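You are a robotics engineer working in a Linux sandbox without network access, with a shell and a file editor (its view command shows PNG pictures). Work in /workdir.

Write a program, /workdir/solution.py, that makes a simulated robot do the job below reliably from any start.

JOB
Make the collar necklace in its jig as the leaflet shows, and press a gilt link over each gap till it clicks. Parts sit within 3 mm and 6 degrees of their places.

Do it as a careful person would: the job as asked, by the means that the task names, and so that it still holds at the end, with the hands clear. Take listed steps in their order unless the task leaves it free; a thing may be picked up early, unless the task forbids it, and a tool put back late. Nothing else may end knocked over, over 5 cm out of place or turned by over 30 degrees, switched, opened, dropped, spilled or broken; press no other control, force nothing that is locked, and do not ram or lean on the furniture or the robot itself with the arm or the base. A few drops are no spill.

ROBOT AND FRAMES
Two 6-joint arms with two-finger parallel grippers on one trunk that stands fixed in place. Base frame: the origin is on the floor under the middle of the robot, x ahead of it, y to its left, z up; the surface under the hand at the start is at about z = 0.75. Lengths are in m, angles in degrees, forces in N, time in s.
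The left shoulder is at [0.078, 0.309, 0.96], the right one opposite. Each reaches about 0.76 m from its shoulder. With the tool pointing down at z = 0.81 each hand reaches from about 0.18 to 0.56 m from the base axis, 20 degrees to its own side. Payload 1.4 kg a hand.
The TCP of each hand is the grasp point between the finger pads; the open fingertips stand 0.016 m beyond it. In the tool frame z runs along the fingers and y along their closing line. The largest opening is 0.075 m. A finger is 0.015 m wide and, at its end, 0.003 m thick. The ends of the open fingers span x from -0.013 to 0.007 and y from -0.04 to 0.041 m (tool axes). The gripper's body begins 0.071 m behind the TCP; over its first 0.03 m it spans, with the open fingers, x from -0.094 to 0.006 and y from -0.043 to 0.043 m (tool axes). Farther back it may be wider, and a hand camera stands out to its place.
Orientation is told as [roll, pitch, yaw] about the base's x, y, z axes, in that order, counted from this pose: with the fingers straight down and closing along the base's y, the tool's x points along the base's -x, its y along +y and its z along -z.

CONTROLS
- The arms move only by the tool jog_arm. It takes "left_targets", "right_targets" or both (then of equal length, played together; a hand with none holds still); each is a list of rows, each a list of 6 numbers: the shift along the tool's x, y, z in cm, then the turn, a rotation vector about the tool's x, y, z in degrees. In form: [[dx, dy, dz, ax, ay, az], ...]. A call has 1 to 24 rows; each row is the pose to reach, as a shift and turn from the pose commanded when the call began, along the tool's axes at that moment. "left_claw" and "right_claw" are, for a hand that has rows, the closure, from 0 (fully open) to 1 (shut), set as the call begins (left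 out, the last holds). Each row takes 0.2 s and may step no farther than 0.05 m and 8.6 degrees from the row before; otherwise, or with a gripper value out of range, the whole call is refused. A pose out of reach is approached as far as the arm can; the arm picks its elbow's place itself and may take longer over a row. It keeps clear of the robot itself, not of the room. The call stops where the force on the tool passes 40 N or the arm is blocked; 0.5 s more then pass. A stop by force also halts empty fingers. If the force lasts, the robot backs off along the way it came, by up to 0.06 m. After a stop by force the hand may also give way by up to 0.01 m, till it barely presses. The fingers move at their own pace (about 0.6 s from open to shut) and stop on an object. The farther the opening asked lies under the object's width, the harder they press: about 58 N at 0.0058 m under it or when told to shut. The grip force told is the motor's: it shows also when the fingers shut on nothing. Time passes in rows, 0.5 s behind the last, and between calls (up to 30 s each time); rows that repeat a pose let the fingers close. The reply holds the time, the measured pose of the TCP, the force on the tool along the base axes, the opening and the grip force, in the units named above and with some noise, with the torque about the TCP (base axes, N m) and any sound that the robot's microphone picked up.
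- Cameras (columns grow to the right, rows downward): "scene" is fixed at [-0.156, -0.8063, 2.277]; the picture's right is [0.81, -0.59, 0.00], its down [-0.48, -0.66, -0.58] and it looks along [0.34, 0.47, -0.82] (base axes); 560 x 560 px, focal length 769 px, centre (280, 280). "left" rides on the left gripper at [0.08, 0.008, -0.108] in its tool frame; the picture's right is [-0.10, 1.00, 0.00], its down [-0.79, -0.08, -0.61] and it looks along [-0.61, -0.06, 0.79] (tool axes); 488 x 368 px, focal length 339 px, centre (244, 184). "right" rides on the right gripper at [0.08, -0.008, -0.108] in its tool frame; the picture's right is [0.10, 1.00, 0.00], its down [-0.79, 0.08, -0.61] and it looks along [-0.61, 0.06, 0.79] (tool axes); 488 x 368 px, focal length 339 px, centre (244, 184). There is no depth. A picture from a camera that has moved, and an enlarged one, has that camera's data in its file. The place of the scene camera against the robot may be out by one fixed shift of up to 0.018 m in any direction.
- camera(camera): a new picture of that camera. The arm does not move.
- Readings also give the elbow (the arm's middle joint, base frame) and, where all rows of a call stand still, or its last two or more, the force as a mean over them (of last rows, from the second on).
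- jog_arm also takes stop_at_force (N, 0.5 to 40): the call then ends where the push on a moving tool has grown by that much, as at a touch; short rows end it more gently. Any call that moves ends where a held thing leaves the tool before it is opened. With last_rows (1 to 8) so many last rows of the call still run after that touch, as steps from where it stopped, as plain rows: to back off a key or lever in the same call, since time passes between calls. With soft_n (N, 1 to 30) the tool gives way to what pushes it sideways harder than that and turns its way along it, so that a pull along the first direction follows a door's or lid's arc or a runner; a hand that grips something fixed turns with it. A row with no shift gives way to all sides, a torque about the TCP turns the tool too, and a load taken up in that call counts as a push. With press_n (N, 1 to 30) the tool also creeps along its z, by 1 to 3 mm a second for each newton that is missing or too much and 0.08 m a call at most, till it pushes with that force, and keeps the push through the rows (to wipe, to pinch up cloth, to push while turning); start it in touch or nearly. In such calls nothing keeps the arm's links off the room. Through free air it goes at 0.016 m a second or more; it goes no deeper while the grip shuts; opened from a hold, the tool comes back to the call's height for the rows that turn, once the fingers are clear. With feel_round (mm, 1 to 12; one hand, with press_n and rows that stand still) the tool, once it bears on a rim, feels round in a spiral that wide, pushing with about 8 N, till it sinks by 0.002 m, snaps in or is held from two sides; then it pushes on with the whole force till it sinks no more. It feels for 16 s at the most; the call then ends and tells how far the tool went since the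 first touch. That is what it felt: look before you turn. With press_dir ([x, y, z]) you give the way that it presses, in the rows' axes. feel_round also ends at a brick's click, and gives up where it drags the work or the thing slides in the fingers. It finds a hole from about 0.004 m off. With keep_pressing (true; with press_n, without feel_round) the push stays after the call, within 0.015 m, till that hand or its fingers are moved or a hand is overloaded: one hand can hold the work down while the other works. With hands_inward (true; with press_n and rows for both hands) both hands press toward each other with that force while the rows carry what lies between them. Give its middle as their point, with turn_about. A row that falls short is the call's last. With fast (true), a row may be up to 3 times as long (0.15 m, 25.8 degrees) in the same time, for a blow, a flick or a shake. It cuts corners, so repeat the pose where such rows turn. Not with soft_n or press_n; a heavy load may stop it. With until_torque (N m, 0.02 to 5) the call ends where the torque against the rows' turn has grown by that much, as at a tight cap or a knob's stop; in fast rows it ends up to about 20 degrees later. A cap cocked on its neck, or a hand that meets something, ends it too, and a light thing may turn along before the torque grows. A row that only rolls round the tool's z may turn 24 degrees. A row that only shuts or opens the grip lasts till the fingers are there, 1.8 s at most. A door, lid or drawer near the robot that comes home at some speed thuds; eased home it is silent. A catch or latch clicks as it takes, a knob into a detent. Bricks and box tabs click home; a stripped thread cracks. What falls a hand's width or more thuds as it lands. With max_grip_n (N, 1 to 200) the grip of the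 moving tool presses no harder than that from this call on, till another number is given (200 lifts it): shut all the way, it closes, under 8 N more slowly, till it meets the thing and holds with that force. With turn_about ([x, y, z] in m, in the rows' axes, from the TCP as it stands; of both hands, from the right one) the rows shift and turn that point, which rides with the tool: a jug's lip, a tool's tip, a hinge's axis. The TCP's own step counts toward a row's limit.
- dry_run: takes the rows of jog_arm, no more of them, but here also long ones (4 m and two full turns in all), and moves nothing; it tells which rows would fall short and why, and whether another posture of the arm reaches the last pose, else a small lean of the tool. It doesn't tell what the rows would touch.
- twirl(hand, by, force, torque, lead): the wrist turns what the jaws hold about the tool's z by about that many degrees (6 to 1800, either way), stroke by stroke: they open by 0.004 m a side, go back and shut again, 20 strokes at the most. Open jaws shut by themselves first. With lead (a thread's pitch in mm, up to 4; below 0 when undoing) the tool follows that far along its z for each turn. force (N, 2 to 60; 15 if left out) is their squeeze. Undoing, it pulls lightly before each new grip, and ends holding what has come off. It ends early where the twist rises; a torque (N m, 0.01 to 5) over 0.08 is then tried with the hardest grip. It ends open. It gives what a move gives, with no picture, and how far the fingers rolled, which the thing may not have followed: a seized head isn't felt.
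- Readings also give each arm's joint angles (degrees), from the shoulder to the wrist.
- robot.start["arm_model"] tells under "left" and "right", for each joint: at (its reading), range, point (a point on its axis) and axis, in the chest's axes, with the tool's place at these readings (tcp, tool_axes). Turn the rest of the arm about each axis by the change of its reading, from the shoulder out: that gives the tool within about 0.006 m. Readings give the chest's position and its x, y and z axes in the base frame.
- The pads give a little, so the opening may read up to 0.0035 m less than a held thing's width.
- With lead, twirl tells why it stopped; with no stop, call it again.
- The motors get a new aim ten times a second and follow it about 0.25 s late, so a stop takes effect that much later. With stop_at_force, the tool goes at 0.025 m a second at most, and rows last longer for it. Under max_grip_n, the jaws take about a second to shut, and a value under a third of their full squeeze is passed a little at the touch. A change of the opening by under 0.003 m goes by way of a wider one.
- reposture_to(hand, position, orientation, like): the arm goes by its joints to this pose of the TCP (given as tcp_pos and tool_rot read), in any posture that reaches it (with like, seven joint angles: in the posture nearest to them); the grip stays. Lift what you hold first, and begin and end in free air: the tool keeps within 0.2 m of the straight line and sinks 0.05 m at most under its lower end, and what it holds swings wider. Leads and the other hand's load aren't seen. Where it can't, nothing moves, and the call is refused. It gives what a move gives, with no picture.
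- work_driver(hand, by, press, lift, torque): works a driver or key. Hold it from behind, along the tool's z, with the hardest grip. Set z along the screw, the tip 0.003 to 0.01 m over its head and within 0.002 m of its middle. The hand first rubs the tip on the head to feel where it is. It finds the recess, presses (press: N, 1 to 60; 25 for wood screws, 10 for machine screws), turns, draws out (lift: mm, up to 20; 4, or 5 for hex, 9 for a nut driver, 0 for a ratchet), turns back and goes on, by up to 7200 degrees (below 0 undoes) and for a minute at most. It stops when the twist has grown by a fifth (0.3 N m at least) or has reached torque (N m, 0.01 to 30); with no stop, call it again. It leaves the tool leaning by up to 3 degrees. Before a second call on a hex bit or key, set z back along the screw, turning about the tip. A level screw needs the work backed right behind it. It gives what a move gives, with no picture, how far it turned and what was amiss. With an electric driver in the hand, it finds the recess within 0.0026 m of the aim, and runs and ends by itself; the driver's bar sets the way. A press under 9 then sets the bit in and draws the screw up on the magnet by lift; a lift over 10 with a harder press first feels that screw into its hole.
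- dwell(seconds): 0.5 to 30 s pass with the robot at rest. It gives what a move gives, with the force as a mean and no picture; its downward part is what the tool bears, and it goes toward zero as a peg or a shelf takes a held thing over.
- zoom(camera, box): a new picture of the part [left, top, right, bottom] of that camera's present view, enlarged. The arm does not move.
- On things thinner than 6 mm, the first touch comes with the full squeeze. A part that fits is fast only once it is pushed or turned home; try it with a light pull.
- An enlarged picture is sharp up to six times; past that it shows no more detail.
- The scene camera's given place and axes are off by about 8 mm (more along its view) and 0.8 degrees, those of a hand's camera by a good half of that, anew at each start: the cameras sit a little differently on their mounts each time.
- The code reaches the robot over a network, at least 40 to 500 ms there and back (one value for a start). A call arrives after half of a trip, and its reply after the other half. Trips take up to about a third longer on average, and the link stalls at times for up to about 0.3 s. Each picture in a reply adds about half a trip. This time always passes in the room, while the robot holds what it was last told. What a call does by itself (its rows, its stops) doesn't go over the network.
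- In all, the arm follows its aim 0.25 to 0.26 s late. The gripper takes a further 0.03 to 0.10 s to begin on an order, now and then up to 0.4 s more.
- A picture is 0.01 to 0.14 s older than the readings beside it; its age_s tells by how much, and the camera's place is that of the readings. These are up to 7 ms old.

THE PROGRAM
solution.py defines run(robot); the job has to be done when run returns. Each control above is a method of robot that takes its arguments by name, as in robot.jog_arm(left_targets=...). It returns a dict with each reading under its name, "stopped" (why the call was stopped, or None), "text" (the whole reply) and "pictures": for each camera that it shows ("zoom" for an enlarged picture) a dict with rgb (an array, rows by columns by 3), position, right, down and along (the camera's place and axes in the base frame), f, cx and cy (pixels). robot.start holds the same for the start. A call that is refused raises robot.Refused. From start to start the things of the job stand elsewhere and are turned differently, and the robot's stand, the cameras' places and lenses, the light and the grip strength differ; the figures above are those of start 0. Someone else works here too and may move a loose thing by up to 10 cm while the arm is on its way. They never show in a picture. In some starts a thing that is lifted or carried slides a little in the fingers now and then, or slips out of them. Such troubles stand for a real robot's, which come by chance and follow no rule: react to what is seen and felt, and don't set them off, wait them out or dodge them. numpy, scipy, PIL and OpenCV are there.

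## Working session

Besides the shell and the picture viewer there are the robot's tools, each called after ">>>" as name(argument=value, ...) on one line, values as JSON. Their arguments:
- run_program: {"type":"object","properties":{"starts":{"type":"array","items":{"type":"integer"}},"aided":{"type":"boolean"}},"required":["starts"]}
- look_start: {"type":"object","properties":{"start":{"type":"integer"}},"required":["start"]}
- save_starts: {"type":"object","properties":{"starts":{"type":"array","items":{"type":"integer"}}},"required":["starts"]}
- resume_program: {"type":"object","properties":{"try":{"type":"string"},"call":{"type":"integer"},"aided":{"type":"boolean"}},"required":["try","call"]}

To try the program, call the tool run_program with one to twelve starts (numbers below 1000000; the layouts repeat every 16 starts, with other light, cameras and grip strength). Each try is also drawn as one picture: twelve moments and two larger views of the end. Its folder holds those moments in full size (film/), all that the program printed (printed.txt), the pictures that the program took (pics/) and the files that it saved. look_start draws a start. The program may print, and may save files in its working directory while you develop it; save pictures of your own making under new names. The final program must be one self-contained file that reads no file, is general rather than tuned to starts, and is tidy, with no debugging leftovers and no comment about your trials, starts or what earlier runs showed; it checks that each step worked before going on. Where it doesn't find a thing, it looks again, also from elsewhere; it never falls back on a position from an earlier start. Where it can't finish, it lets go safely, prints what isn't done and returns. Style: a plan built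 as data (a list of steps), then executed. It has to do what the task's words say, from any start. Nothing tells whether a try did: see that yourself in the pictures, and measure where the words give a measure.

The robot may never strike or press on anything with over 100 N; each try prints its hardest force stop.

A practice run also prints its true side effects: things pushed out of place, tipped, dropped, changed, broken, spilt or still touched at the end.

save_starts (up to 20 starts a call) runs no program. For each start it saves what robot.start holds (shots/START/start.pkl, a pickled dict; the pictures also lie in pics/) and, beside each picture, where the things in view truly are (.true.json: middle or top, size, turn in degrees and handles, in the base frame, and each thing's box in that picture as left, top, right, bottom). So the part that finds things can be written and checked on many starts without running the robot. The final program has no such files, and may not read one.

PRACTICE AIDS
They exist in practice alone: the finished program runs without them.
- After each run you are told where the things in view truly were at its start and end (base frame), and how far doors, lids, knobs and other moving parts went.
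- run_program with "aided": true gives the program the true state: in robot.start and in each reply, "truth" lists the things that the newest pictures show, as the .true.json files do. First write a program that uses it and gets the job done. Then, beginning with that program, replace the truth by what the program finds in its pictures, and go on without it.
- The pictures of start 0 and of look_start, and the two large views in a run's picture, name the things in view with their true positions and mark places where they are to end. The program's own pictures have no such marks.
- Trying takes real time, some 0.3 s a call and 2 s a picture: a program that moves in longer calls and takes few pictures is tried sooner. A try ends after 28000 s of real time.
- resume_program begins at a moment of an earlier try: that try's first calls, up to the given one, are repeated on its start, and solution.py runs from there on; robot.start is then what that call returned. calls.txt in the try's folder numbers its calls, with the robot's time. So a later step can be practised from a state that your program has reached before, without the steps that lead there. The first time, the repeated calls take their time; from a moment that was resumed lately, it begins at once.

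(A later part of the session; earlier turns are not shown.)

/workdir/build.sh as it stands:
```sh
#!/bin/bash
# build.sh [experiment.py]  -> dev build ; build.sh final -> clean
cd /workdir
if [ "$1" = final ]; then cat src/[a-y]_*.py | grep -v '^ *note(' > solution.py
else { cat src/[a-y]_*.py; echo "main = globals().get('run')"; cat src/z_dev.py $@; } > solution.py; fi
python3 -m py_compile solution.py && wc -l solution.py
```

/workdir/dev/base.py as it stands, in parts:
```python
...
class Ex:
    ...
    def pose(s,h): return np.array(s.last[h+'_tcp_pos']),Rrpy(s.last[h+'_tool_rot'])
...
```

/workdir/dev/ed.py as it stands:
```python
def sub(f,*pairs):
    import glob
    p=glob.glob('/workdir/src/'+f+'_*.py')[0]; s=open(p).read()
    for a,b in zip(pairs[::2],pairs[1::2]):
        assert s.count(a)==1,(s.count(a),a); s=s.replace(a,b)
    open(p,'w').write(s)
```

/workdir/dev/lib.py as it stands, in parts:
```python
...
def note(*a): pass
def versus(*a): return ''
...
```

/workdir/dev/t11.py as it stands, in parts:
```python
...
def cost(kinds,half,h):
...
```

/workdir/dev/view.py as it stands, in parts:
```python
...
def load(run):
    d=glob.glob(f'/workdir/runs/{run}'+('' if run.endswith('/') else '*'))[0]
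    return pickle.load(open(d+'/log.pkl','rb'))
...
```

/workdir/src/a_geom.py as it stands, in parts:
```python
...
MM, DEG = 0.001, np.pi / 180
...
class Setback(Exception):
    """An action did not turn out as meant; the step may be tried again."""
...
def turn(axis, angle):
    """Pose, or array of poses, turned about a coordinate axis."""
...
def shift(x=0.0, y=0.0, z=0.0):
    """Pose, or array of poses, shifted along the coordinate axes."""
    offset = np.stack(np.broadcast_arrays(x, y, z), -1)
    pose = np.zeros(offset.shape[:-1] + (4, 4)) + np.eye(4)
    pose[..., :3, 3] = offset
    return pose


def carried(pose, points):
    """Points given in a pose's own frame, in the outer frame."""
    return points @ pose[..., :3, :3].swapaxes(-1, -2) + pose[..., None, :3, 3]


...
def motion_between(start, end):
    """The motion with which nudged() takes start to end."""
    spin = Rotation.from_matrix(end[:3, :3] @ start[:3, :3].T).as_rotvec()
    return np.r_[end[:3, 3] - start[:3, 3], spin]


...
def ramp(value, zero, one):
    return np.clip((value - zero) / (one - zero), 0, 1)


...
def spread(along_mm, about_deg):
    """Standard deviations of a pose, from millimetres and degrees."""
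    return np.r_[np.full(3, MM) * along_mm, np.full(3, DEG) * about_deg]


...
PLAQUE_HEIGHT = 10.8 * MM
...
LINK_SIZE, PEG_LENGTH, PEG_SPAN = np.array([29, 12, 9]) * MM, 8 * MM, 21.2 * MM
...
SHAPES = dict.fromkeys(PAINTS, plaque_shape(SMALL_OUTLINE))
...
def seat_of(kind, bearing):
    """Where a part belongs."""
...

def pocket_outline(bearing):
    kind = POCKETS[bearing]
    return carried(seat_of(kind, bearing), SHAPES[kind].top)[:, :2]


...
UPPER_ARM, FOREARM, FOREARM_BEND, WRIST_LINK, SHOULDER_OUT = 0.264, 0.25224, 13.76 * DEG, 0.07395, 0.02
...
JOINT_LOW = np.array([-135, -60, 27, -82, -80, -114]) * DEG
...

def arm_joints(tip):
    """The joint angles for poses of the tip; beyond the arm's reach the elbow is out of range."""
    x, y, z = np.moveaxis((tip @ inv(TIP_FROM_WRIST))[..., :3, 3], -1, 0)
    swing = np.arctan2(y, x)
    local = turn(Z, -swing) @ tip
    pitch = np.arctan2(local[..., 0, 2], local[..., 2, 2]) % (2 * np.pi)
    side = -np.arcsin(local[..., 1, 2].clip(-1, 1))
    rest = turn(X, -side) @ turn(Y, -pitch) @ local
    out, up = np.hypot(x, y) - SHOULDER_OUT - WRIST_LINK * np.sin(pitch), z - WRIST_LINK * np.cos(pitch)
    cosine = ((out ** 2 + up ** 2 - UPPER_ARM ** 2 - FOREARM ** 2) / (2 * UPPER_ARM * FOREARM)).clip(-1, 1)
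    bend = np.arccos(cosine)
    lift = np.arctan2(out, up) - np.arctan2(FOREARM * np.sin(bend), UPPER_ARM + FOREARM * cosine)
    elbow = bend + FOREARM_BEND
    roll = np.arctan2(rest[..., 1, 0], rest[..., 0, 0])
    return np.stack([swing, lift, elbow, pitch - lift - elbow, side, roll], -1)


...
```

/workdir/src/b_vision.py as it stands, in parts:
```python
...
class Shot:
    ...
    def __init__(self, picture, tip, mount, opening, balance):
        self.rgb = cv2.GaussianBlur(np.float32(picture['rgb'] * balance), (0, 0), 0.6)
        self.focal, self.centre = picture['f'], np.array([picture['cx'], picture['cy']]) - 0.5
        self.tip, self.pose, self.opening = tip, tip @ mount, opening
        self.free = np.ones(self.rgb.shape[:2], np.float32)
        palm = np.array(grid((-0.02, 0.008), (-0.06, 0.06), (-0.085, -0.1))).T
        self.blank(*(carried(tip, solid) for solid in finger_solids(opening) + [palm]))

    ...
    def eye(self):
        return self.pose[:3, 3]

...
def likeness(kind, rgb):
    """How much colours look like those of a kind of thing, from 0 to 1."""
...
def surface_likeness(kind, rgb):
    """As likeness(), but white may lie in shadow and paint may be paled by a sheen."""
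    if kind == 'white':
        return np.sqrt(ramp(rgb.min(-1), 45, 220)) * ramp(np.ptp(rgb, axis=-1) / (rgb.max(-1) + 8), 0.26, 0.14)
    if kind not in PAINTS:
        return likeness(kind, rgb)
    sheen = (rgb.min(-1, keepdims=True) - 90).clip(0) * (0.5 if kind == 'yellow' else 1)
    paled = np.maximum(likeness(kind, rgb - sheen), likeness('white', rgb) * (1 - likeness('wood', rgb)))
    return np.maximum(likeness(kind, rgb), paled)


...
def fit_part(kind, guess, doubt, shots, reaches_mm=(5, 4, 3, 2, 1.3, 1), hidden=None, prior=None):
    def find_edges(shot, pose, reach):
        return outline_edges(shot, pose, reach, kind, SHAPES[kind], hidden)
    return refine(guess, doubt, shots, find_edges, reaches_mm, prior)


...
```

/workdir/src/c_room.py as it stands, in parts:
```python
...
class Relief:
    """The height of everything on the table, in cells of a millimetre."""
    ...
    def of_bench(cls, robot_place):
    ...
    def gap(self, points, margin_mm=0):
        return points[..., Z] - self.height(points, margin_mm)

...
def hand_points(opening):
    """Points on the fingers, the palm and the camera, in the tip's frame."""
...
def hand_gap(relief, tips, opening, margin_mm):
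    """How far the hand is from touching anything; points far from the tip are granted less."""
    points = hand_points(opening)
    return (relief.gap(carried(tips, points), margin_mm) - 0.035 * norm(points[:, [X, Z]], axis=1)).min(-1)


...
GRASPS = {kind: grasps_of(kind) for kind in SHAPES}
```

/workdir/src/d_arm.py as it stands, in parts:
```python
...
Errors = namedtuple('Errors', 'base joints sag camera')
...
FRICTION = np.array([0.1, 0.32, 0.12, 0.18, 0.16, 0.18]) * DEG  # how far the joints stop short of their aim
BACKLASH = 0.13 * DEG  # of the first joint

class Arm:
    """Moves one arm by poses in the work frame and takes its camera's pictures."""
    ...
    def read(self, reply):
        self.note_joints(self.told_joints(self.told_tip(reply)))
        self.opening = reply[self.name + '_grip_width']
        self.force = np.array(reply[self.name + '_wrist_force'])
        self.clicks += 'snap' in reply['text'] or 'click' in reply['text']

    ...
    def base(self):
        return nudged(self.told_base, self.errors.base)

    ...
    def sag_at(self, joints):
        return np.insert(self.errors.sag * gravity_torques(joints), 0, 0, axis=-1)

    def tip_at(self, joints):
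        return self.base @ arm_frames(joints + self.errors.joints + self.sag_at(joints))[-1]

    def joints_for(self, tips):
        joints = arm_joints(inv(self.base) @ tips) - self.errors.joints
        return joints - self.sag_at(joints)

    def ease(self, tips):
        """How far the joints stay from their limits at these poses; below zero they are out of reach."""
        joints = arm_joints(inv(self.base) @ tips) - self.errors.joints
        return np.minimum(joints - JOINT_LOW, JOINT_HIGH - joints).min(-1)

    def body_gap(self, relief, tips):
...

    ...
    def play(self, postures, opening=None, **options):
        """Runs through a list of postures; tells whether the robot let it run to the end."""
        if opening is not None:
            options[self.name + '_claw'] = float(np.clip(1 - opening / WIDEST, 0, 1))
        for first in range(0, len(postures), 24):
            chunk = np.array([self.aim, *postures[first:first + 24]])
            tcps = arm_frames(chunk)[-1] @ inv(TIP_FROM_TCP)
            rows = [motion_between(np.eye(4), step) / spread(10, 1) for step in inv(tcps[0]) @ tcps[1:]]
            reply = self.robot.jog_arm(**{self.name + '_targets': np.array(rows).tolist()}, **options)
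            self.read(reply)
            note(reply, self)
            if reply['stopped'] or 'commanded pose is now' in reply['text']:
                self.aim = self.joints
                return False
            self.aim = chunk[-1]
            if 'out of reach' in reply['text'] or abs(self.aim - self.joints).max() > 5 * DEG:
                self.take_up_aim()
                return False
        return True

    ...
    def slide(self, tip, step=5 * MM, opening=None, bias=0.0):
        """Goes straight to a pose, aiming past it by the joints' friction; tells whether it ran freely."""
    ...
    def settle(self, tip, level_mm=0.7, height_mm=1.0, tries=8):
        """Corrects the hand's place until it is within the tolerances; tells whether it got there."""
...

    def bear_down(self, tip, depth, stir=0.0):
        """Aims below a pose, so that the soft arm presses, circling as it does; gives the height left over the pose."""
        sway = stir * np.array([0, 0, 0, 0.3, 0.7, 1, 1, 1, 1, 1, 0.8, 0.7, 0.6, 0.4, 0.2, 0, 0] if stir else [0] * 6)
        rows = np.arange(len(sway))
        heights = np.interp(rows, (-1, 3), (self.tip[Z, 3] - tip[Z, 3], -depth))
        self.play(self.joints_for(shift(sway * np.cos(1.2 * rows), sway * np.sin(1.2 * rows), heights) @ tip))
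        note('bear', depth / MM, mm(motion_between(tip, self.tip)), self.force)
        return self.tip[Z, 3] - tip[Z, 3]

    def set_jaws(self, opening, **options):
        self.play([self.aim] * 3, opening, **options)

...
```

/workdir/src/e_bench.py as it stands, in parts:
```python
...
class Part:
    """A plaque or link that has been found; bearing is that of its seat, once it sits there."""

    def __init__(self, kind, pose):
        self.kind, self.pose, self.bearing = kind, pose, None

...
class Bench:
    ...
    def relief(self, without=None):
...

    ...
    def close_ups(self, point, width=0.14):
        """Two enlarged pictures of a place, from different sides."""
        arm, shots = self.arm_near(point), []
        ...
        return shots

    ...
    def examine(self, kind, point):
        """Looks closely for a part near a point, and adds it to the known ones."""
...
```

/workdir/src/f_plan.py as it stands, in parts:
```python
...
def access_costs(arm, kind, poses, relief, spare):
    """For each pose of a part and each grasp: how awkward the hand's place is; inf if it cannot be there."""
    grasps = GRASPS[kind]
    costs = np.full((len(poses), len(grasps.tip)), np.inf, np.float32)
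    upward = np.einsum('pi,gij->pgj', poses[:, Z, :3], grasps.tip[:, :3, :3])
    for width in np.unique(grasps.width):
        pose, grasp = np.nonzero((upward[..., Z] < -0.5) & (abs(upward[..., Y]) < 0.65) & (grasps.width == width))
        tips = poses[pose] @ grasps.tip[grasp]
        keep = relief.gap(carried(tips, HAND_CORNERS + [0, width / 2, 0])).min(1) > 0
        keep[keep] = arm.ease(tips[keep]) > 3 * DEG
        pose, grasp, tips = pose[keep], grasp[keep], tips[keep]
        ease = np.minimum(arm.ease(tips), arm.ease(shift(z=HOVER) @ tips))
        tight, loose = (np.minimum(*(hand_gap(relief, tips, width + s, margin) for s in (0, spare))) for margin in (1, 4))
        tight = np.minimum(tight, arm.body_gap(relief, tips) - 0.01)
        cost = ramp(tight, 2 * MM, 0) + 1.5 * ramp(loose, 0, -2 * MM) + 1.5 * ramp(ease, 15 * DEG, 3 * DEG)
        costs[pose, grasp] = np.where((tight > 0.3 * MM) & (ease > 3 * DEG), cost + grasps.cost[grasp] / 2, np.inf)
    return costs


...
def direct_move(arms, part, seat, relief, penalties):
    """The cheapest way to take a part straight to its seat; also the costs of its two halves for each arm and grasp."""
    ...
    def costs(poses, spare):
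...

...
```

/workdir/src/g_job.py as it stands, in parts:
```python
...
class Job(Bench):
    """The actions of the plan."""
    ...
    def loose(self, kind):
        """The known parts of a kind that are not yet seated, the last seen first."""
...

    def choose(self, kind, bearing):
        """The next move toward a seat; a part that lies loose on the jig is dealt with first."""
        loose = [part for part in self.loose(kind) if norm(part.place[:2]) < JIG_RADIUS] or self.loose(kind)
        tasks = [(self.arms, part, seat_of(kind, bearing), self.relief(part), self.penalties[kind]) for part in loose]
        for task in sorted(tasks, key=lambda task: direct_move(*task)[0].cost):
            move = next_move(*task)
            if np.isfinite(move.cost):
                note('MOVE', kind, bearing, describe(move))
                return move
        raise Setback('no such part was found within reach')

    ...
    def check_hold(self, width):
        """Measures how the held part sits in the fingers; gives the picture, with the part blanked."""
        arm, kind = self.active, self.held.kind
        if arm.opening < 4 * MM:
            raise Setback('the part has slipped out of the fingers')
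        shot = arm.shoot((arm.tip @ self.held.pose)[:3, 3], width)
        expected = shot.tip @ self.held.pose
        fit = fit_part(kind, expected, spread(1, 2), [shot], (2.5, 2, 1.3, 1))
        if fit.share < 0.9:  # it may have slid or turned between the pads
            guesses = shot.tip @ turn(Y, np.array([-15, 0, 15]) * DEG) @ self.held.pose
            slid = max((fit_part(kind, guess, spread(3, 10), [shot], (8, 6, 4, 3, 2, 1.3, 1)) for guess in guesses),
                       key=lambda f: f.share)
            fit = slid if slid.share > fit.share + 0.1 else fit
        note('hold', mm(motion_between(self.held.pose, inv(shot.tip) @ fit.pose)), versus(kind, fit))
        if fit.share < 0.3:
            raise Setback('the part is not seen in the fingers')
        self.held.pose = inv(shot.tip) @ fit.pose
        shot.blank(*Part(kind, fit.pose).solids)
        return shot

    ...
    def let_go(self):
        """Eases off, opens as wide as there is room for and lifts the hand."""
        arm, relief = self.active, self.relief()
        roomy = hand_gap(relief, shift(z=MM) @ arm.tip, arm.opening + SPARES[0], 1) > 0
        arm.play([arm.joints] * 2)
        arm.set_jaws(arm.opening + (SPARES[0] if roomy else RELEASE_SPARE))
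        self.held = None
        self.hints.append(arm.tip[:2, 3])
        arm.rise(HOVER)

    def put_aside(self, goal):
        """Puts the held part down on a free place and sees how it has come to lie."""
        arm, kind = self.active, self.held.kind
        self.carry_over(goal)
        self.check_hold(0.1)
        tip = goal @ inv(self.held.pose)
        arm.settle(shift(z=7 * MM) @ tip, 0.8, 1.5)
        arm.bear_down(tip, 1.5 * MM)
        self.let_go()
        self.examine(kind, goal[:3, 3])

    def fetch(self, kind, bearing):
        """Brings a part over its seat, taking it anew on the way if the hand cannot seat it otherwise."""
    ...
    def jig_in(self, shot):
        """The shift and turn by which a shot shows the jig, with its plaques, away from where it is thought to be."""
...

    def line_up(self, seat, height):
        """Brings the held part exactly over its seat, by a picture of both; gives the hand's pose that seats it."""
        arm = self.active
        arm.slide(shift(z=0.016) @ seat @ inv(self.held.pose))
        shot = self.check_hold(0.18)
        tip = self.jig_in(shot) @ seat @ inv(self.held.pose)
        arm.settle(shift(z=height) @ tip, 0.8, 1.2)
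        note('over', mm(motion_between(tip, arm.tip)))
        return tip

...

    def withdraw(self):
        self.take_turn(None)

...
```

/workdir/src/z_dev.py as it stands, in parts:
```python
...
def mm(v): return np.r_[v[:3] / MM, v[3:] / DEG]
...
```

View /workdir/pics/a.png

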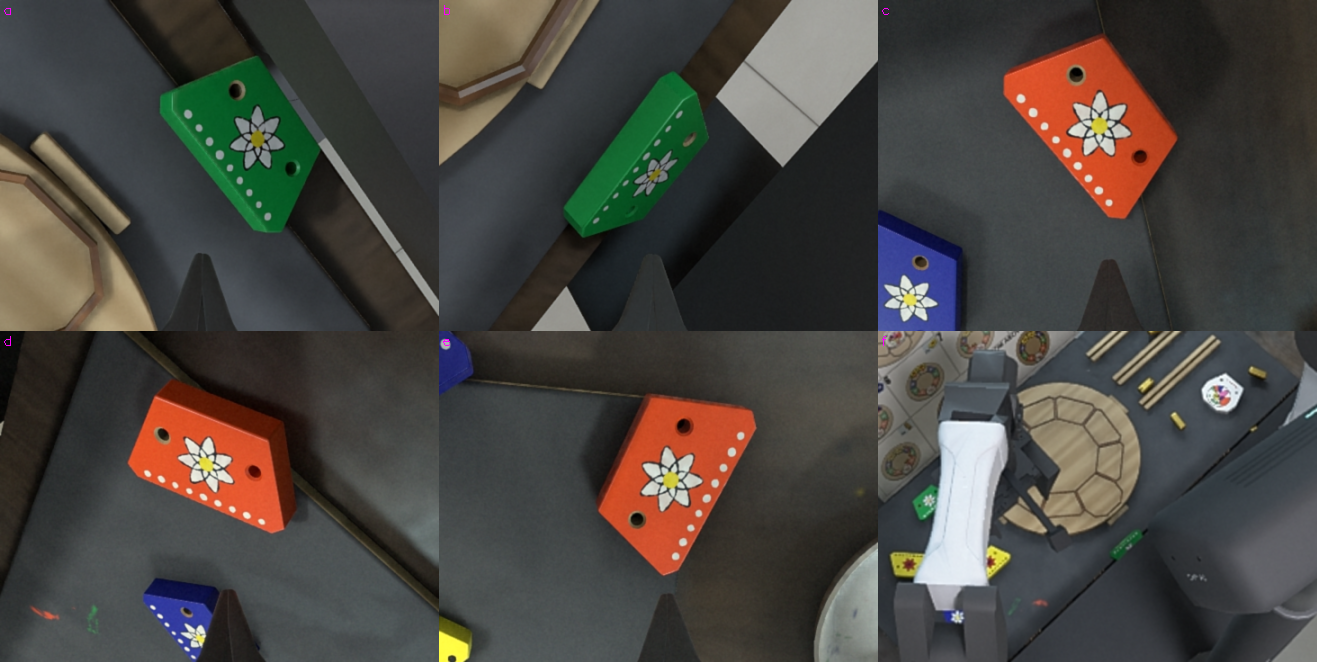

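```bash
cd /workdir/dev; cat > restore.py <<'E'
def restore(blob, robot=None):
    s = pickle.loads(blob); job = Job.__new__(Job); arms = []
    for d in s['arms']:
        a = Arm.__new__(Arm); a.__dict__.update(d); a.errors = Errors(*a.errors); a.robot = robot; arms.append(a)
    init = Arm.__init__; Arm.__init__ = lambda *a: None; Job.__init__(job, robot); Arm.__init__ = init
    job.left, job.right = job.arms = tuple(arms); job.parts = []
    for d in s['parts']:
        p = Part(d['kind'], d['pose']); p.__dict__.update(d); job.parts.append(p)
    job.active = {a.name: a for a in arms}.get(s['active'])
    job.ground = Relief.of_bench(arms[1].base @ inv(arms[1].told_base))
    job.__dict__.update({k: v for k, v in s['rest'].items() if k != 'penalties'})
    return job
E
echo "exec(open('/workdir/dev/restore.py').read())" >> lib.py
cat > t24.py <<'E'
from lib import *
L=load('014_start2/'); job=restore(L['states'][-1][2])
p=job.loose('green')[0]; rel=job.relief(p); g=GRASPS['green']; tips=p.pose@g.tip
print(p.pose)
for arm in job.arms:
    e=arm.ease(tips)/DEG; hg=np.array([min(hand_gap(rel,t,w+s,1) for s in (0,.008)) for t,w in zip(tips,g.width)])/MM; bg=arm.body_gap(rel,tips)/MM
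    k=np.argsort(-np.minimum(np.minimum(e-3,hg),bg-10))[:8]
    print(np.c_[k,g.width[k]/MM,np.arcsin(tips[k,2,0])/DEG,tips[k,:3,2],e[k],hg[k],bg[k]]); print(arm.joints_for(tips[k[0]])/DEG)
m,picks,puts=direct_move(job.arms,p,seat_of('green',-100),rel,job.penalties['green']); print(np.isfinite(picks).sum(),np.isfinite(puts).sum())
E
python3 t24.py
```

```text
[[-0.02  0.94 -0.35 -0.18]
 [-1.   -0.02 -0.01  0.03]
 [-0.01  0.35  0.94  0.76]
 [ 0.    0.    0.    1.  ]]
[[449.    59.4   19.79  -0.34   0.02  -0.94  21.7    0.11  53.57]
 [445.    59.4   19.79  -0.34   0.02  -0.94  22.44  -0.32  50.45]
 [446.    59.4   19.79  -0.34   0.02  -0.94  21.93  -0.66  52.78]
 [448.    59.4   19.79  -0.34   0.02  -0.94  22.35  -1.47  51.85]
 [452.    59.4   29.78  -0.5    0.02  -0.87  13.17 -11.02  36.91]
 [450.    59.4   29.78  -0.5    0.02  -0.87  13.08 -13.37  34.61]
 [454.    59.4   29.78  -0.5    0.02  -0.87  12.23 -13.63  34.46]
 [451.    59.4   29.78  -0.5    0.02  -0.87  12.49 -14.25  33.82]]
[-57.81  54.54  76.18  60.33  17.82 -57.28]
[[449.    59.4   19.79  -0.34   0.02  -0.94  37.73   0.11  54.64]
 [445.    59.4   19.79  -0.34   0.02  -0.94  38.4   -0.32  50.3 ]
 [446.    59.4   19.79  -0.34   0.02  -0.94  37.98  -0.66  53.88]
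 [448.    59.4   19.79  -0.34   0.02  -0.94  38.4   -1.47  53.02]
 [452.    59.4   29.78  -0.5    0.02  -0.87  29.46 -11.02  36.49]
 [450.    59.4   29.78  -0.5    0.02  -0.87  29.53 -13.37  34.08]
 [454.    59.4   29.78  -0.5    0.02  -0.87  28.87 -13.63  33.73]
 [451.    59.4   29.78  -0.5    0.02  -0.87  29.12 -14.25  33.13]]
[ 42.33  34.69 115.75  44.52 -16.72  39.6 ]
0 64
```

```bash
cd /workdir/dev; cat >> t24.py <<'E'
print((arm.base@inv(arm.told_base))[:3,3],(job.left.base@inv(job.left.told_base))[:3,3])
for k in range(390,520,5):
    t=tips[k]
    if t[2,2]>-.55: continue
    P=hand_points(.0594+.008); gp=rel.gap(carried(t,P),1)-0.035*norm(P[:,[0,2]],axis=1); j=gp.argmin()
    print(k,round(np.arcsin(t[2,0])/DEG),t[:3,2],round(arm.ease(t)/DEG),round(gp[j]/MM,1),P[j]/MM,(carried(t,P)[j]/MM).round(),round(arm.body_gap(rel,t)/MM))
E
python3 t24.py | tail -22
```

```text
0 64
[-0.35  0.1  -0.  ] [-0.34  0.1  -0.  ]
410 -50 [ 0.77 -0.   -0.64] 17 -839.1 [  99.  -32. -123.] [-327.   -4.  766.] -767
415 -40 [ 0.65 -0.   -0.76] 17 -812.1 [  99.  -32. -123.] [-324.   -4.  793.] -724
420 -30 [ 0.5   0.   -0.86] 19 -786.0 [  99.  -32. -123.] [-317.   -5.  820.] -710
425 -20 [ 0.35  0.01 -0.94] 23 -767.7 [  60.    0. -100.] [-260.   26.  836.] -37
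430 -10 [ 0.18  0.01 -0.98] 28 -753.1 [  60.    0. -100.] [-247.   26.  851.] 43
435 0 [ 0.    0.01 -1.  ] 34 -740.8 [  60.   32. -100.] [-230.   57.  863.] 84
440 10 [-0.17  0.02 -0.99] 41 -704.3 [  99.    0. -123.] [-248.   25.  901.] 69
445 20 [-0.34  0.02 -0.94] 38 -0.3 [-42.22 -33.7  -36.  ] [-120.   -9.  782.] 50
450 30 [-0.5   0.02 -0.87] 30 -13.4 [-96.  -55.7 -65. ] [-58. -32. 771.] 34
455 -50 [-0.76  0.02 -0.65] -38 -8.0 [  99.   32. -123.] [-16.  -9. 768.] 47
460 -40 [-0.64  0.02 -0.77] -29 -27.6 [-96.   55.7 -65. ] [-206.  -31.  874.] 64
465 -30 [-0.5   0.02 -0.87] -21 -35.2 [-96.   55.7 -65. ] [-224.  -31.  867.] 84
470 -20 [-0.34  0.02 -0.94] -13 -746.7 [-96.  -33.7 -65. ] [-239.   59.  857.] -16
475 -10 [-0.17  0.02 -0.99] -6 -760.1 [-96.  -33.7 -65. ] [-254.   60.  844.] -722
480 0 [ 0.    0.01 -1.  ] 1 -775.8 [-96.  -33.7 -65. ] [-266.   60.  828.] -735
485 10 [ 0.18  0.01 -0.98] 8 -801.4 [-55.  -33.7 -48. ] [-232.   60.  801.] -751
490 20 [ 0.35  0.01 -0.94] 15 -813.4 [-96.   33.7 -65. ] [-283.   -6.  791.] -770
495 30 [ 0.5   0.   -0.86] 18 -833.1 [-96.   33.7 -65. ] [-285.   -6.  771.] -790
500 40 [ 0.65 -0.   -0.76] 19 -853.0 [-96.   33.7 -65. ] [-285.   -6.  751.] -812
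505 50 [ 0.77 -0.   -0.64] 23 -872.5 [-96.   33.7 -65. ] [-280.   -6.  732.] -834
```

```bash
cd /workdir/dev; python3 - <<'E'
from ed import sub
sub('a','''def arm_joints(tip):
    """The joint angles for poses of the tip; beyond the arm's reach the elbow is out of range."""''',
'''def arm_joints(tip, least_elbow=FOREARM_BEND):
    """The joint angles for poses of the tip; beyond the arm's reach, those that stretch it toward them."""''',
'''    bend = np.arccos(cosine)
    lift = np.arctan2(out, up) - np.arctan2(FOREARM * np.sin(bend), UPPER_ARM + FOREARM * cosine)''',
'''    bend = np.maximum(np.arccos(cosine), least_elbow - FOREARM_BEND)
    lift = np.arctan2(out, up) - np.arctan2(FOREARM * np.sin(bend), UPPER_ARM + FOREARM * np.cos(bend))''',
'''def pocket_outline(bearing):''','''def toe_in(kind):
    """How a part is held in its seat: a plaque leans on its inner edge, so that the pocket's taper guides it."""
    toe = shift(0, -SHAPES[kind].size[Y] / 2, -PLAQUE_HEIGHT / 2)
    return np.eye(4) if kind == 'link' else toe @ turn(X, 6 * DEG) @ inv(toe)


def pocket_outline(bearing):''')
sub('b','''    """As likeness(), but white may lie in shadow and paint may be paled by a sheen."""''',
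'''    """As likeness(), but white may lie in shadow, paint may be paled by a sheen, and gilt is redder than yellow."""
    if kind == 'link':
        return likeness(kind, rgb) * ramp((rgb[..., 0] - rgb[..., 1]) / (np.ptp(rgb, axis=-1) + 1), 0.05, 0.22).clip(0.4)''')
sub('d','''BACKLASH = 0.13''','''STIFFNESS = np.array([80, 80, 80, 10, 10, 10])  # of the joints, in N m a radian
BACKLASH = 0.13''',
'''        joints = arm_joints(inv(self.base) @ tips) - self.errors.joints
        return joints - self.sag_at(joints)''',
'''        joints = arm_joints(inv(self.base) @ tips, JOINT_LOW[2] + self.errors.joints[2]) - self.errors.joints
        return joints - self.sag_at(joints)''',
'''abs(self.aim - self.joints).max() > 5 * DEG''','''abs(self.aim - self.joints).max() > 9 * DEG''')
import re,glob
p='/workdir/src/d_arm.py'; s=open(p).read()
a=s.index('    def bear_down'); b=s.index('    def set_jaws')
s=s[:a]+'''    def push(self, tip, forces):
        """Aims so far off a pose that the soft arm, held there, pushes with each of the forces in turn."""
        posture = self.joints_for(tip)
        levers = (self.tip_at(posture + MM * np.eye(6)) - self.tip_at(posture))[:, :3, 3] / MM
        self.play(posture + np.array(forces) @ levers.T / STIFFNESS)
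        note('push', mm(motion_between(tip, self.tip)), self.force)

    def ease_off(self):
        self.play([self.joints] * 2)

'''+s[b:]; open(p,'w').write(s)
sub('f','''        cost = ramp(tight, 2 * MM, 0) + 1.5 * ramp(loose, 0, -2 * MM) + 1.5 * ramp(ease, 15 * DEG, 3 * DEG)
        costs[pose, grasp] = np.where((tight > 0.3 * MM) & (ease > 3 * DEG), cost + grasps.cost[grasp] / 2, np.inf)''',
'''        cost = ramp(tight, 2 * MM, 0) + 1.5 * ramp(loose, 0, -2 * MM) + 1.5 * ramp(ease, 15 * DEG, 3 * DEG)
        cost += 25 * ramp(tight, 0.5 * MM, -MM) + grasps.cost[grasp] / 2
        costs[pose, grasp] = np.where((tight > -MM) & (ease > 3 * DEG), cost, np.inf)''')
sub('g','''        tasks = [(self.arms, part, seat_of(kind, bearing), self.relief(part), self.penalties[kind]) for part in loose]''',
'''        goal = seat_of(kind, bearing) @ toe_in(kind)
        tasks = [(self.arms, part, goal, self.relief(part), self.penalties[kind]) for part in loose]''',
'''fit = slid if slid.share > fit.share + 0.1 else fit''','''fit = slid if slid.share > max(fit.share + 0.1, 0.7) else fit''',
'''        arm.play([arm.joints] * 2)
''','''        arm.ease_off()
''','''        arm.bear_down(tip, 1.5 * MM)
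''','''        arm.slide(shift(z=-MM) @ tip, 2 * MM)
''')
p='/workdir/src/g_job.py'; s=open(p).read()
a=s.index('    def line_up'); b=s.index('    def withdraw')
s=s[:a]+'''    def line_up(self, goal, way_in):
        """Brings the held part to the start of its way in, by a picture of it and the jig; gives the hand's last pose."""
        arm = self.active
        arm.slide(shift(*way_in[:2], 0.016) @ goal @ inv(self.held.pose))
        shot = self.check_hold(0.18)
        tip = self.jig_in(shot) @ goal @ inv(self.held.pose)
        if arm.ease(tip) < 0 or hand_gap(self.relief(), goal @ inv(self.held.pose), arm.opening, 0) < -3 * MM:
            raise Setback('the part has slid too far in the fingers')
        arm.settle(shift(*way_in) @ tip, 0.8, 1.2)
        note('over', mm(motion_between(shift(*way_in) @ tip, arm.tip)))
        return tip

    def see_seat(self, kind, bearing):
        """Looks from two sides at the part that was let go at a seat; tells whether it sits there."""
        seat = seat_of(kind, bearing)
        shots = self.close_ups(seat[:3, 3], 0.22)
        for shot in shots:
            shot.pose = inv(self.jig_in(shot)) @ shot.pose
        fit = fit_part(kind, seat, spread(3, 6), shots, hidden=self.relief().hides)
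        note('SEAT', mm(motion_between(np.eye(4), inv(seat) @ fit.pose)), versus(kind, fit))
        if fit.share < 0.6:
            self.examine(kind, seat[:3, 3])
            return False
        seated = norm(motion_between(seat, fit.pose) / spread((2, 2, 1.5), (2.5, 2.5, 3))) < (2 if kind == 'link' else 1)
        self.parts.append(Part(kind, seat, bearing) if seated else Part(kind, fit.pose))
        return seated

    def lay(self, kind, bearing):
        """Sets a plaque's inner edge down inside its pocket, slides it home and lets the outer edge fall."""
        goal = self.fetch(kind, bearing)
        arm, outward = self.active, seat_of(kind, bearing)[:3, Y]
        tip = self.line_up(goal, 4 * MM * outward + [0, 0, 5 * MM])
        arm.slide(shift(*4 * MM * outward[:2], -MM) @ tip, 2 * MM)
        note('down', mm(motion_between(shift(*4 * MM * outward) @ tip, arm.tip)))
        arm.push(tip, [[0, 0, -0.9] - newtons * outward for newtons in (0, 0.6, 1.2, 1.8, 1.8, 1.8)])
        self.let_go()
        if not self.see_seat(kind, bearing):
            raise Setback('the plaque does not lie flat in its pocket')

    def feel_holes(self, tip):
        """Lowers the held link, circling lightly if its pegs stand on the plaques; tells whether they went in."""
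        arm, rows = self.active, np.arange(24)
        arm.slide(shift(z=3 * MM) @ tip, 1.5 * MM)
        note('down', mm(motion_between(tip, arm.tip)))
        if arm.tip[Z, 3] - tip[Z, 3] > 4 * MM:
            sway = np.interp(rows, (0, 15, 22), (0.1, 1, 0))
            arm.push(shift(z=6 * MM) @ tip, np.c_[sway * np.cos(rows), sway * np.sin(rows), -0.8 - 0.04 * rows])
        return arm.tip[Z, 3] - tip[Z, 3] < 4.5 * MM

    def join(self, kind, bearing):
        """Puts a link's pegs into the holes beside a gap and presses it till it clicks."""
        goal = self.fetch(kind, bearing)
        arm, clicks = self.active, self.active.clicks
        if not any(self.feel_holes(self.line_up(goal, (0, 0, PEG_LENGTH + 2 * MM))) for _ in range(3)):
            raise Setback('the pegs do not find the holes')
        entered = arm.tip
        for depth in (0.02, 0.035):
            arm.slide(shift(z=-depth) @ entered, 4 * MM)
            note('pressed', mm(motion_between(entered, arm.tip)), arm.force)
            if arm.clicks > clicks:
                break
        self.let_go()
        if not self.see_seat(kind, bearing):
            raise Setback('the link does not sit on the plaques')

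'''+s[b:]; open(p,'w').write(s)
sub('e','''    def __init__(self, kind, pose):
        self.kind, self.pose, self.bearing = kind, pose, None''','''    def __init__(self, kind, pose, bearing=None):
        self.kind, self.pose, self.bearing = kind, pose, bearing''')
E
cd ..; ./build.sh
```

```text
1565 solution.py
```

>>> run_program(starts=[0,2,6,7], aided=true)

```text
start 0: the program ran to its end; ended at 704 s after 431 calls; force stops 0; side effects: none; picture: runs/015_start0/film.png
truly, at the start (base frame, m): centre plaque middle [0.335, -0.347, 0.763], turned -108.0 degrees; painted plaque middle [0.397, 0.357, 0.763], turned -82.0 degrees; painted plaque middle [0.566, 0.23, 0.763], turned -95.0 degrees; painted plaque middle [0.296, 0.336, 0.763], turned -46.0 degrees; painted plaque middle [0.471, 0.211, 0.763], turned -101.0 degrees; painted plaque middle [0.411, 0.19, 0.763], turned 90.0 degrees; painted plaque middle [0.498, 0.335, 0.763], turned 36.0 degrees; painted plaque middle [0.327, 0.197, 0.763], turned -94.0 degrees; painted plaque middle [0.59, 0.367, 0.763], turned 97.0 degrees; gilt link middle [0.571, -0.235, 0.767], turned -19.0 degrees; gilt link middle [0.627, -0.252, 0.758], turned -97.0 degrees; gilt link middle [0.626, -0.283, 0.758], turned -156.0 degrees; gilt link middle [0.461, -0.227, 0.766], turned -61.0 degrees; gilt link middle [0.305, -0.165, 0.766], turned -122.0 degrees; gilt link middle [0.48, -0.299, 0.768], turned -173.0 degrees; gilt link middle [0.335, -0.233, 0.766], turned 169.0 degrees
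truly, at the end (base frame, m): centre plaque middle [0.371, 0.0, 0.775], turned 90.0 degrees; painted plaque middle [0.401, 0.05, 0.775], turned 50.0 degrees; painted plaque middle [0.447, -0.077, 0.775], turned 170.0 degrees; painted plaque middle [0.296, 0.336, 0.763], turned -46.0 degrees; painted plaque middle [0.422, 0.276, 0.763], turned -93.0 degrees; painted plaque middle [0.411, 0.19, 0.763], turned 90.0 degrees; painted plaque middle [0.501, 0.068, 0.775], turned -31.0 degrees; painted plaque middle [0.448, 0.077, 0.775], turned 10.0 degrees; painted plaque middle [0.401, -0.05, 0.775], turned 130.0 degrees; gilt link middle [0.571, -0.235, 0.767], turned -19.0 degrees; gilt link middle [0.627, -0.252, 0.758], turned -97.0 degrees; gilt link middle [0.626, -0.283, 0.758], turned -156.0 degrees; gilt link middle [0.461, -0.227, 0.766], turned -61.0 degrees; gilt link middle [0.305, -0.165, 0.766], turned -122.0 degrees; gilt link middle [0.48, -0.299, 0.768], turned -174.0 degrees; gilt link middle [0.335, -0.233, 0.766], turned 169.0 degrees

start 2: the program ran to its end; ended at 1167 s after 641 calls; force stops 0; side effects: none; picture: runs/015_start2/film.png
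truly, at the start (base frame, m): centre plaque middle [0.258, -0.36, 0.763], turned 1.0 degrees; painted plaque middle [0.447, 0.09, 0.763], turned 90.0 degrees; painted plaque middle [0.281, 0.178, 0.763], turned 157.0 degrees; painted plaque middle [0.392, 0.177, 0.763], turned -138.0 degrees; painted plaque middle [0.311, 0.09, 0.763], turned 90.0 degrees; painted plaque middle [0.394, 0.279, 0.762], turned -35.0 degrees; painted plaque middle [0.179, -0.075, 0.761], turned -91.0 degrees; painted plaque middle [0.487, 0.247, 0.763], turned -112.0 degrees; gilt link middle [0.515, -0.355, 0.758], turned -46.0 degrees; gilt link middle [0.412, -0.367, 0.766], turned -90.0 degrees; gilt link middle [0.313, -0.499, 0.758], turned 124.0 degrees; gilt link middle [0.392, -0.454, 0.766], turned -162.0 degrees; gilt link middle [0.241, -0.424, 0.766], turned 41.0 degrees; gilt link middle [0.272, -0.273, 0.766], turned 10.0 degrees; gilt link middle [0.352, -0.284, 0.766], turned -110.0 degrees; necklace jig middle [0.361, -0.1, 0.765], turned -90.0 degrees
truly, at the end (base frame, m): centre plaque middle [0.271, -0.1, 0.775], turned 90.0 degrees; painted plaque middle [0.301, -0.151, 0.775], turned 130.0 degrees; painted plaque middle [0.348, -0.023, 0.775], turned 9.0 degrees; painted plaque middle [0.435, -0.128, 0.775], turned -110.0 degrees; painted plaque middle [0.436, -0.074, 0.775], turned -70.0 degrees; painted plaque middle [0.401, -0.033, 0.775], turned -30.0 degrees; painted plaque middle [0.301, -0.049, 0.775], turned 50.0 degrees; gilt link middle [0.324, -0.035, 0.783], turned 49.0 degrees; gilt link middle [0.472, -0.459, 0.764], turned -99.0 degrees; gilt link middle [0.419, -0.372, 0.764], turned -109.0 degrees; gilt link middle [0.291, -0.074, 0.783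], turned -90.0 degrees; gilt link middle [0.272, -0.273, 0.766], turned 10.0 degrees; necklace jig middle [0.362, -0.101, 0.765], turned -90.0 degrees; black project board middle [0.341, -0.1, 0.758], turned -90.0 degrees; painted t-shirt middle [0.303, 0.439, 0.782], its own corners (two of the hem, then the upper outer ends) [[0.224, 0.435, 0.751], [0.296, 0.443, 0.751], [0.352, 0.341, 0.751], [0.248, 0.516, 0.751]], the middle of its top edge [0.387, 0.417, 0.755], 20% lying open; necklace leaflet middle [0.59, -0.07, 0.874], turned -90.0 degrees

start 6: the program ran to its end; ended at 692 s after 396 calls; force stops 0; side effects: none; picture: runs/015_start6/film.png
truly, at the start (base frame, m): centre plaque middle [0.258, -0.284, 0.763], turned 147.0 degrees; painted plaque middle [0.351, 0.352, 0.763], turned 75.0 degrees; painted plaque middle [0.534, 0.284, 0.763], turned -96.0 degrees; painted plaque middle [0.448, 0.383, 0.76], turned 161.0 degrees; painted plaque middle [0.429, 0.19, 0.763], turned 90.0 degrees; painted plaque middle [0.446, 0.305, 0.763], turned -66.0 degrees; painted plaque middle [0.367, 0.274, 0.763], turned -30.0 degrees; painted plaque middle [0.264, 0.377, 0.761], turned 173.0 degrees; painted plaque middle [0.531, 0.362, 0.763], turned 96.0 degrees; gilt link middle [0.501, -0.18, 0.768], turned -70.0 degrees; gilt link middle [0.581, -0.299, 0.758], turned -31.0 degrees; gilt link middle [0.307, -0.209, 0.766], turned 143.0 degrees; gilt link middle [0.427, -0.34, 0.766], turned -107.0 degrees; gilt link middle [0.388, -0.357, 0.766], turned 91.0 degrees; gilt link middle [0.333, -0.35, 0.766], turned -114.0 degrees; gilt link middle [0.247, 0.019, 0.766], turned 153.0 degrees
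truly, at the end (base frame, m): centre plaque middle [0.322, 0.0, 0.775], turned 90.0 degrees; painted plaque middle [0.351, -0.051, 0.775], turned 130.0 degrees; painted plaque middle [0.398, 0.077, 0.775], turned 10.0 degrees; painted plaque middle [0.448, 0.384, 0.76], turned 161.0 degrees; painted plaque middle [0.429, 0.19, 0.763], turned 90.0 degrees; painted plaque middle [0.446, 0.305, 0.763], turned -66.0 degrees; painted plaque middle [0.367, 0.274, 0.763], turned -30.0 degrees; painted plaque middle [0.398, -0.078, 0.775], turned 170.0 degrees; painted plaque middle [0.352, 0.05, 0.775], turned 50.0 degrees; gilt link middle [0.501, -0.18, 0.768], turned -70.0 degrees; gilt link middle [0.495, -0.293, 0.768], turned 75.0 degrees; gilt link middle [0.581, -0.299, 0.758], turned -31.0 degrees; gilt link middle [0.307, -0.209, 0.766], turned 143.0 degrees; gilt link middle [0.427, -0.34, 0.766], turned -107.0 degrees; gilt link middle [0.388, -0.357, 0.766], turned 91.0 degrees; gilt link middle [0.333, -0.35, 0.766], turned -114.0 degrees

start 7: the program ran to its end; ended at 751 s after 396 calls; force stops 0; side effects: none; picture: runs/015_start7/film.png
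truly, at the start (base frame, m): centre plaque middle [0.356, -0.286, 0.763], turned -98.0 degrees; painted plaque middle [0.441, 0.221, 0.763], turned -9.0 degrees; painted plaque middle [0.597, 0.14, 0.763], turned 90.0 degrees; painted plaque middle [0.362, 0.306, 0.763], turned -105.0 degrees; painted plaque middle [0.488, 0.135, 0.763], turned -38.0 degrees; painted plaque middle [0.436, 0.336, 0.761], turned 32.0 degrees; painted plaque middle [0.52, 0.324, 0.762], turned 175.0 degrees; painted plaque middle [0.393, 0.14, 0.763], turned 90.0 degrees; painted plaque middle [0.573, 0.271, 0.763], turned 1.0 degrees; gilt link middle [0.699, -0.396, 0.761], turned 139.0 degrees; gilt link middle [0.611, -0.208, 0.768], turned -123.0 degrees; gilt link middle [0.676, -0.286, 0.756], turned -74.0 degrees; gilt link middle [0.348, -0.192, 0.766], turned -22.0 degrees; gilt link middle [0.438, -0.301, 0.766], turned 45.0 degrees; gilt link middle [0.509, -0.434, 0.758], turned 164.0 degrees; gilt link middle [0.387, -0.398, 0.766], turned -134.0 degrees
truly, at the end (base frame, m): centre plaque middle [0.422, -0.05, 0.775], turned 90.0 degrees; painted plaque middle [0.451, 0.001, 0.775], turned 50.0 degrees; painted plaque middle [0.498, -0.127, 0.775], turned 170.0 degrees; painted plaque middle [0.362, 0.306, 0.763], turned -105.0 degrees; painted plaque middle [0.489, 0.135, 0.763], turned -38.0 degrees; painted plaque middle [0.436, 0.336, 0.761], turned 32.0 degrees; painted plaque middle [0.52, 0.325, 0.762], turned 176.0 degrees; painted plaque middle [0.498, 0.028, 0.775], turned 10.0 degrees; painted plaque middle [0.452, -0.1, 0.775], turned 130.0 degrees; gilt link middle [0.699, -0.396, 0.761], turned 139.0 degrees; gilt link middle [0.611, -0.208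, 0.768], turned -123.0 degrees; gilt link middle [0.676, -0.286, 0.756], turned -74.0 degrees; gilt link middle [0.348, -0.192, 0.766], turned -22.0 degrees; gilt link middle [0.438, -0.301, 0.766], turned 45.0 degrees; gilt link middle [0.509, -0.434, 0.758], turned 164.0 degrees; gilt link middle [0.387, -0.398, 0.766], turned -134.0 degrees
```

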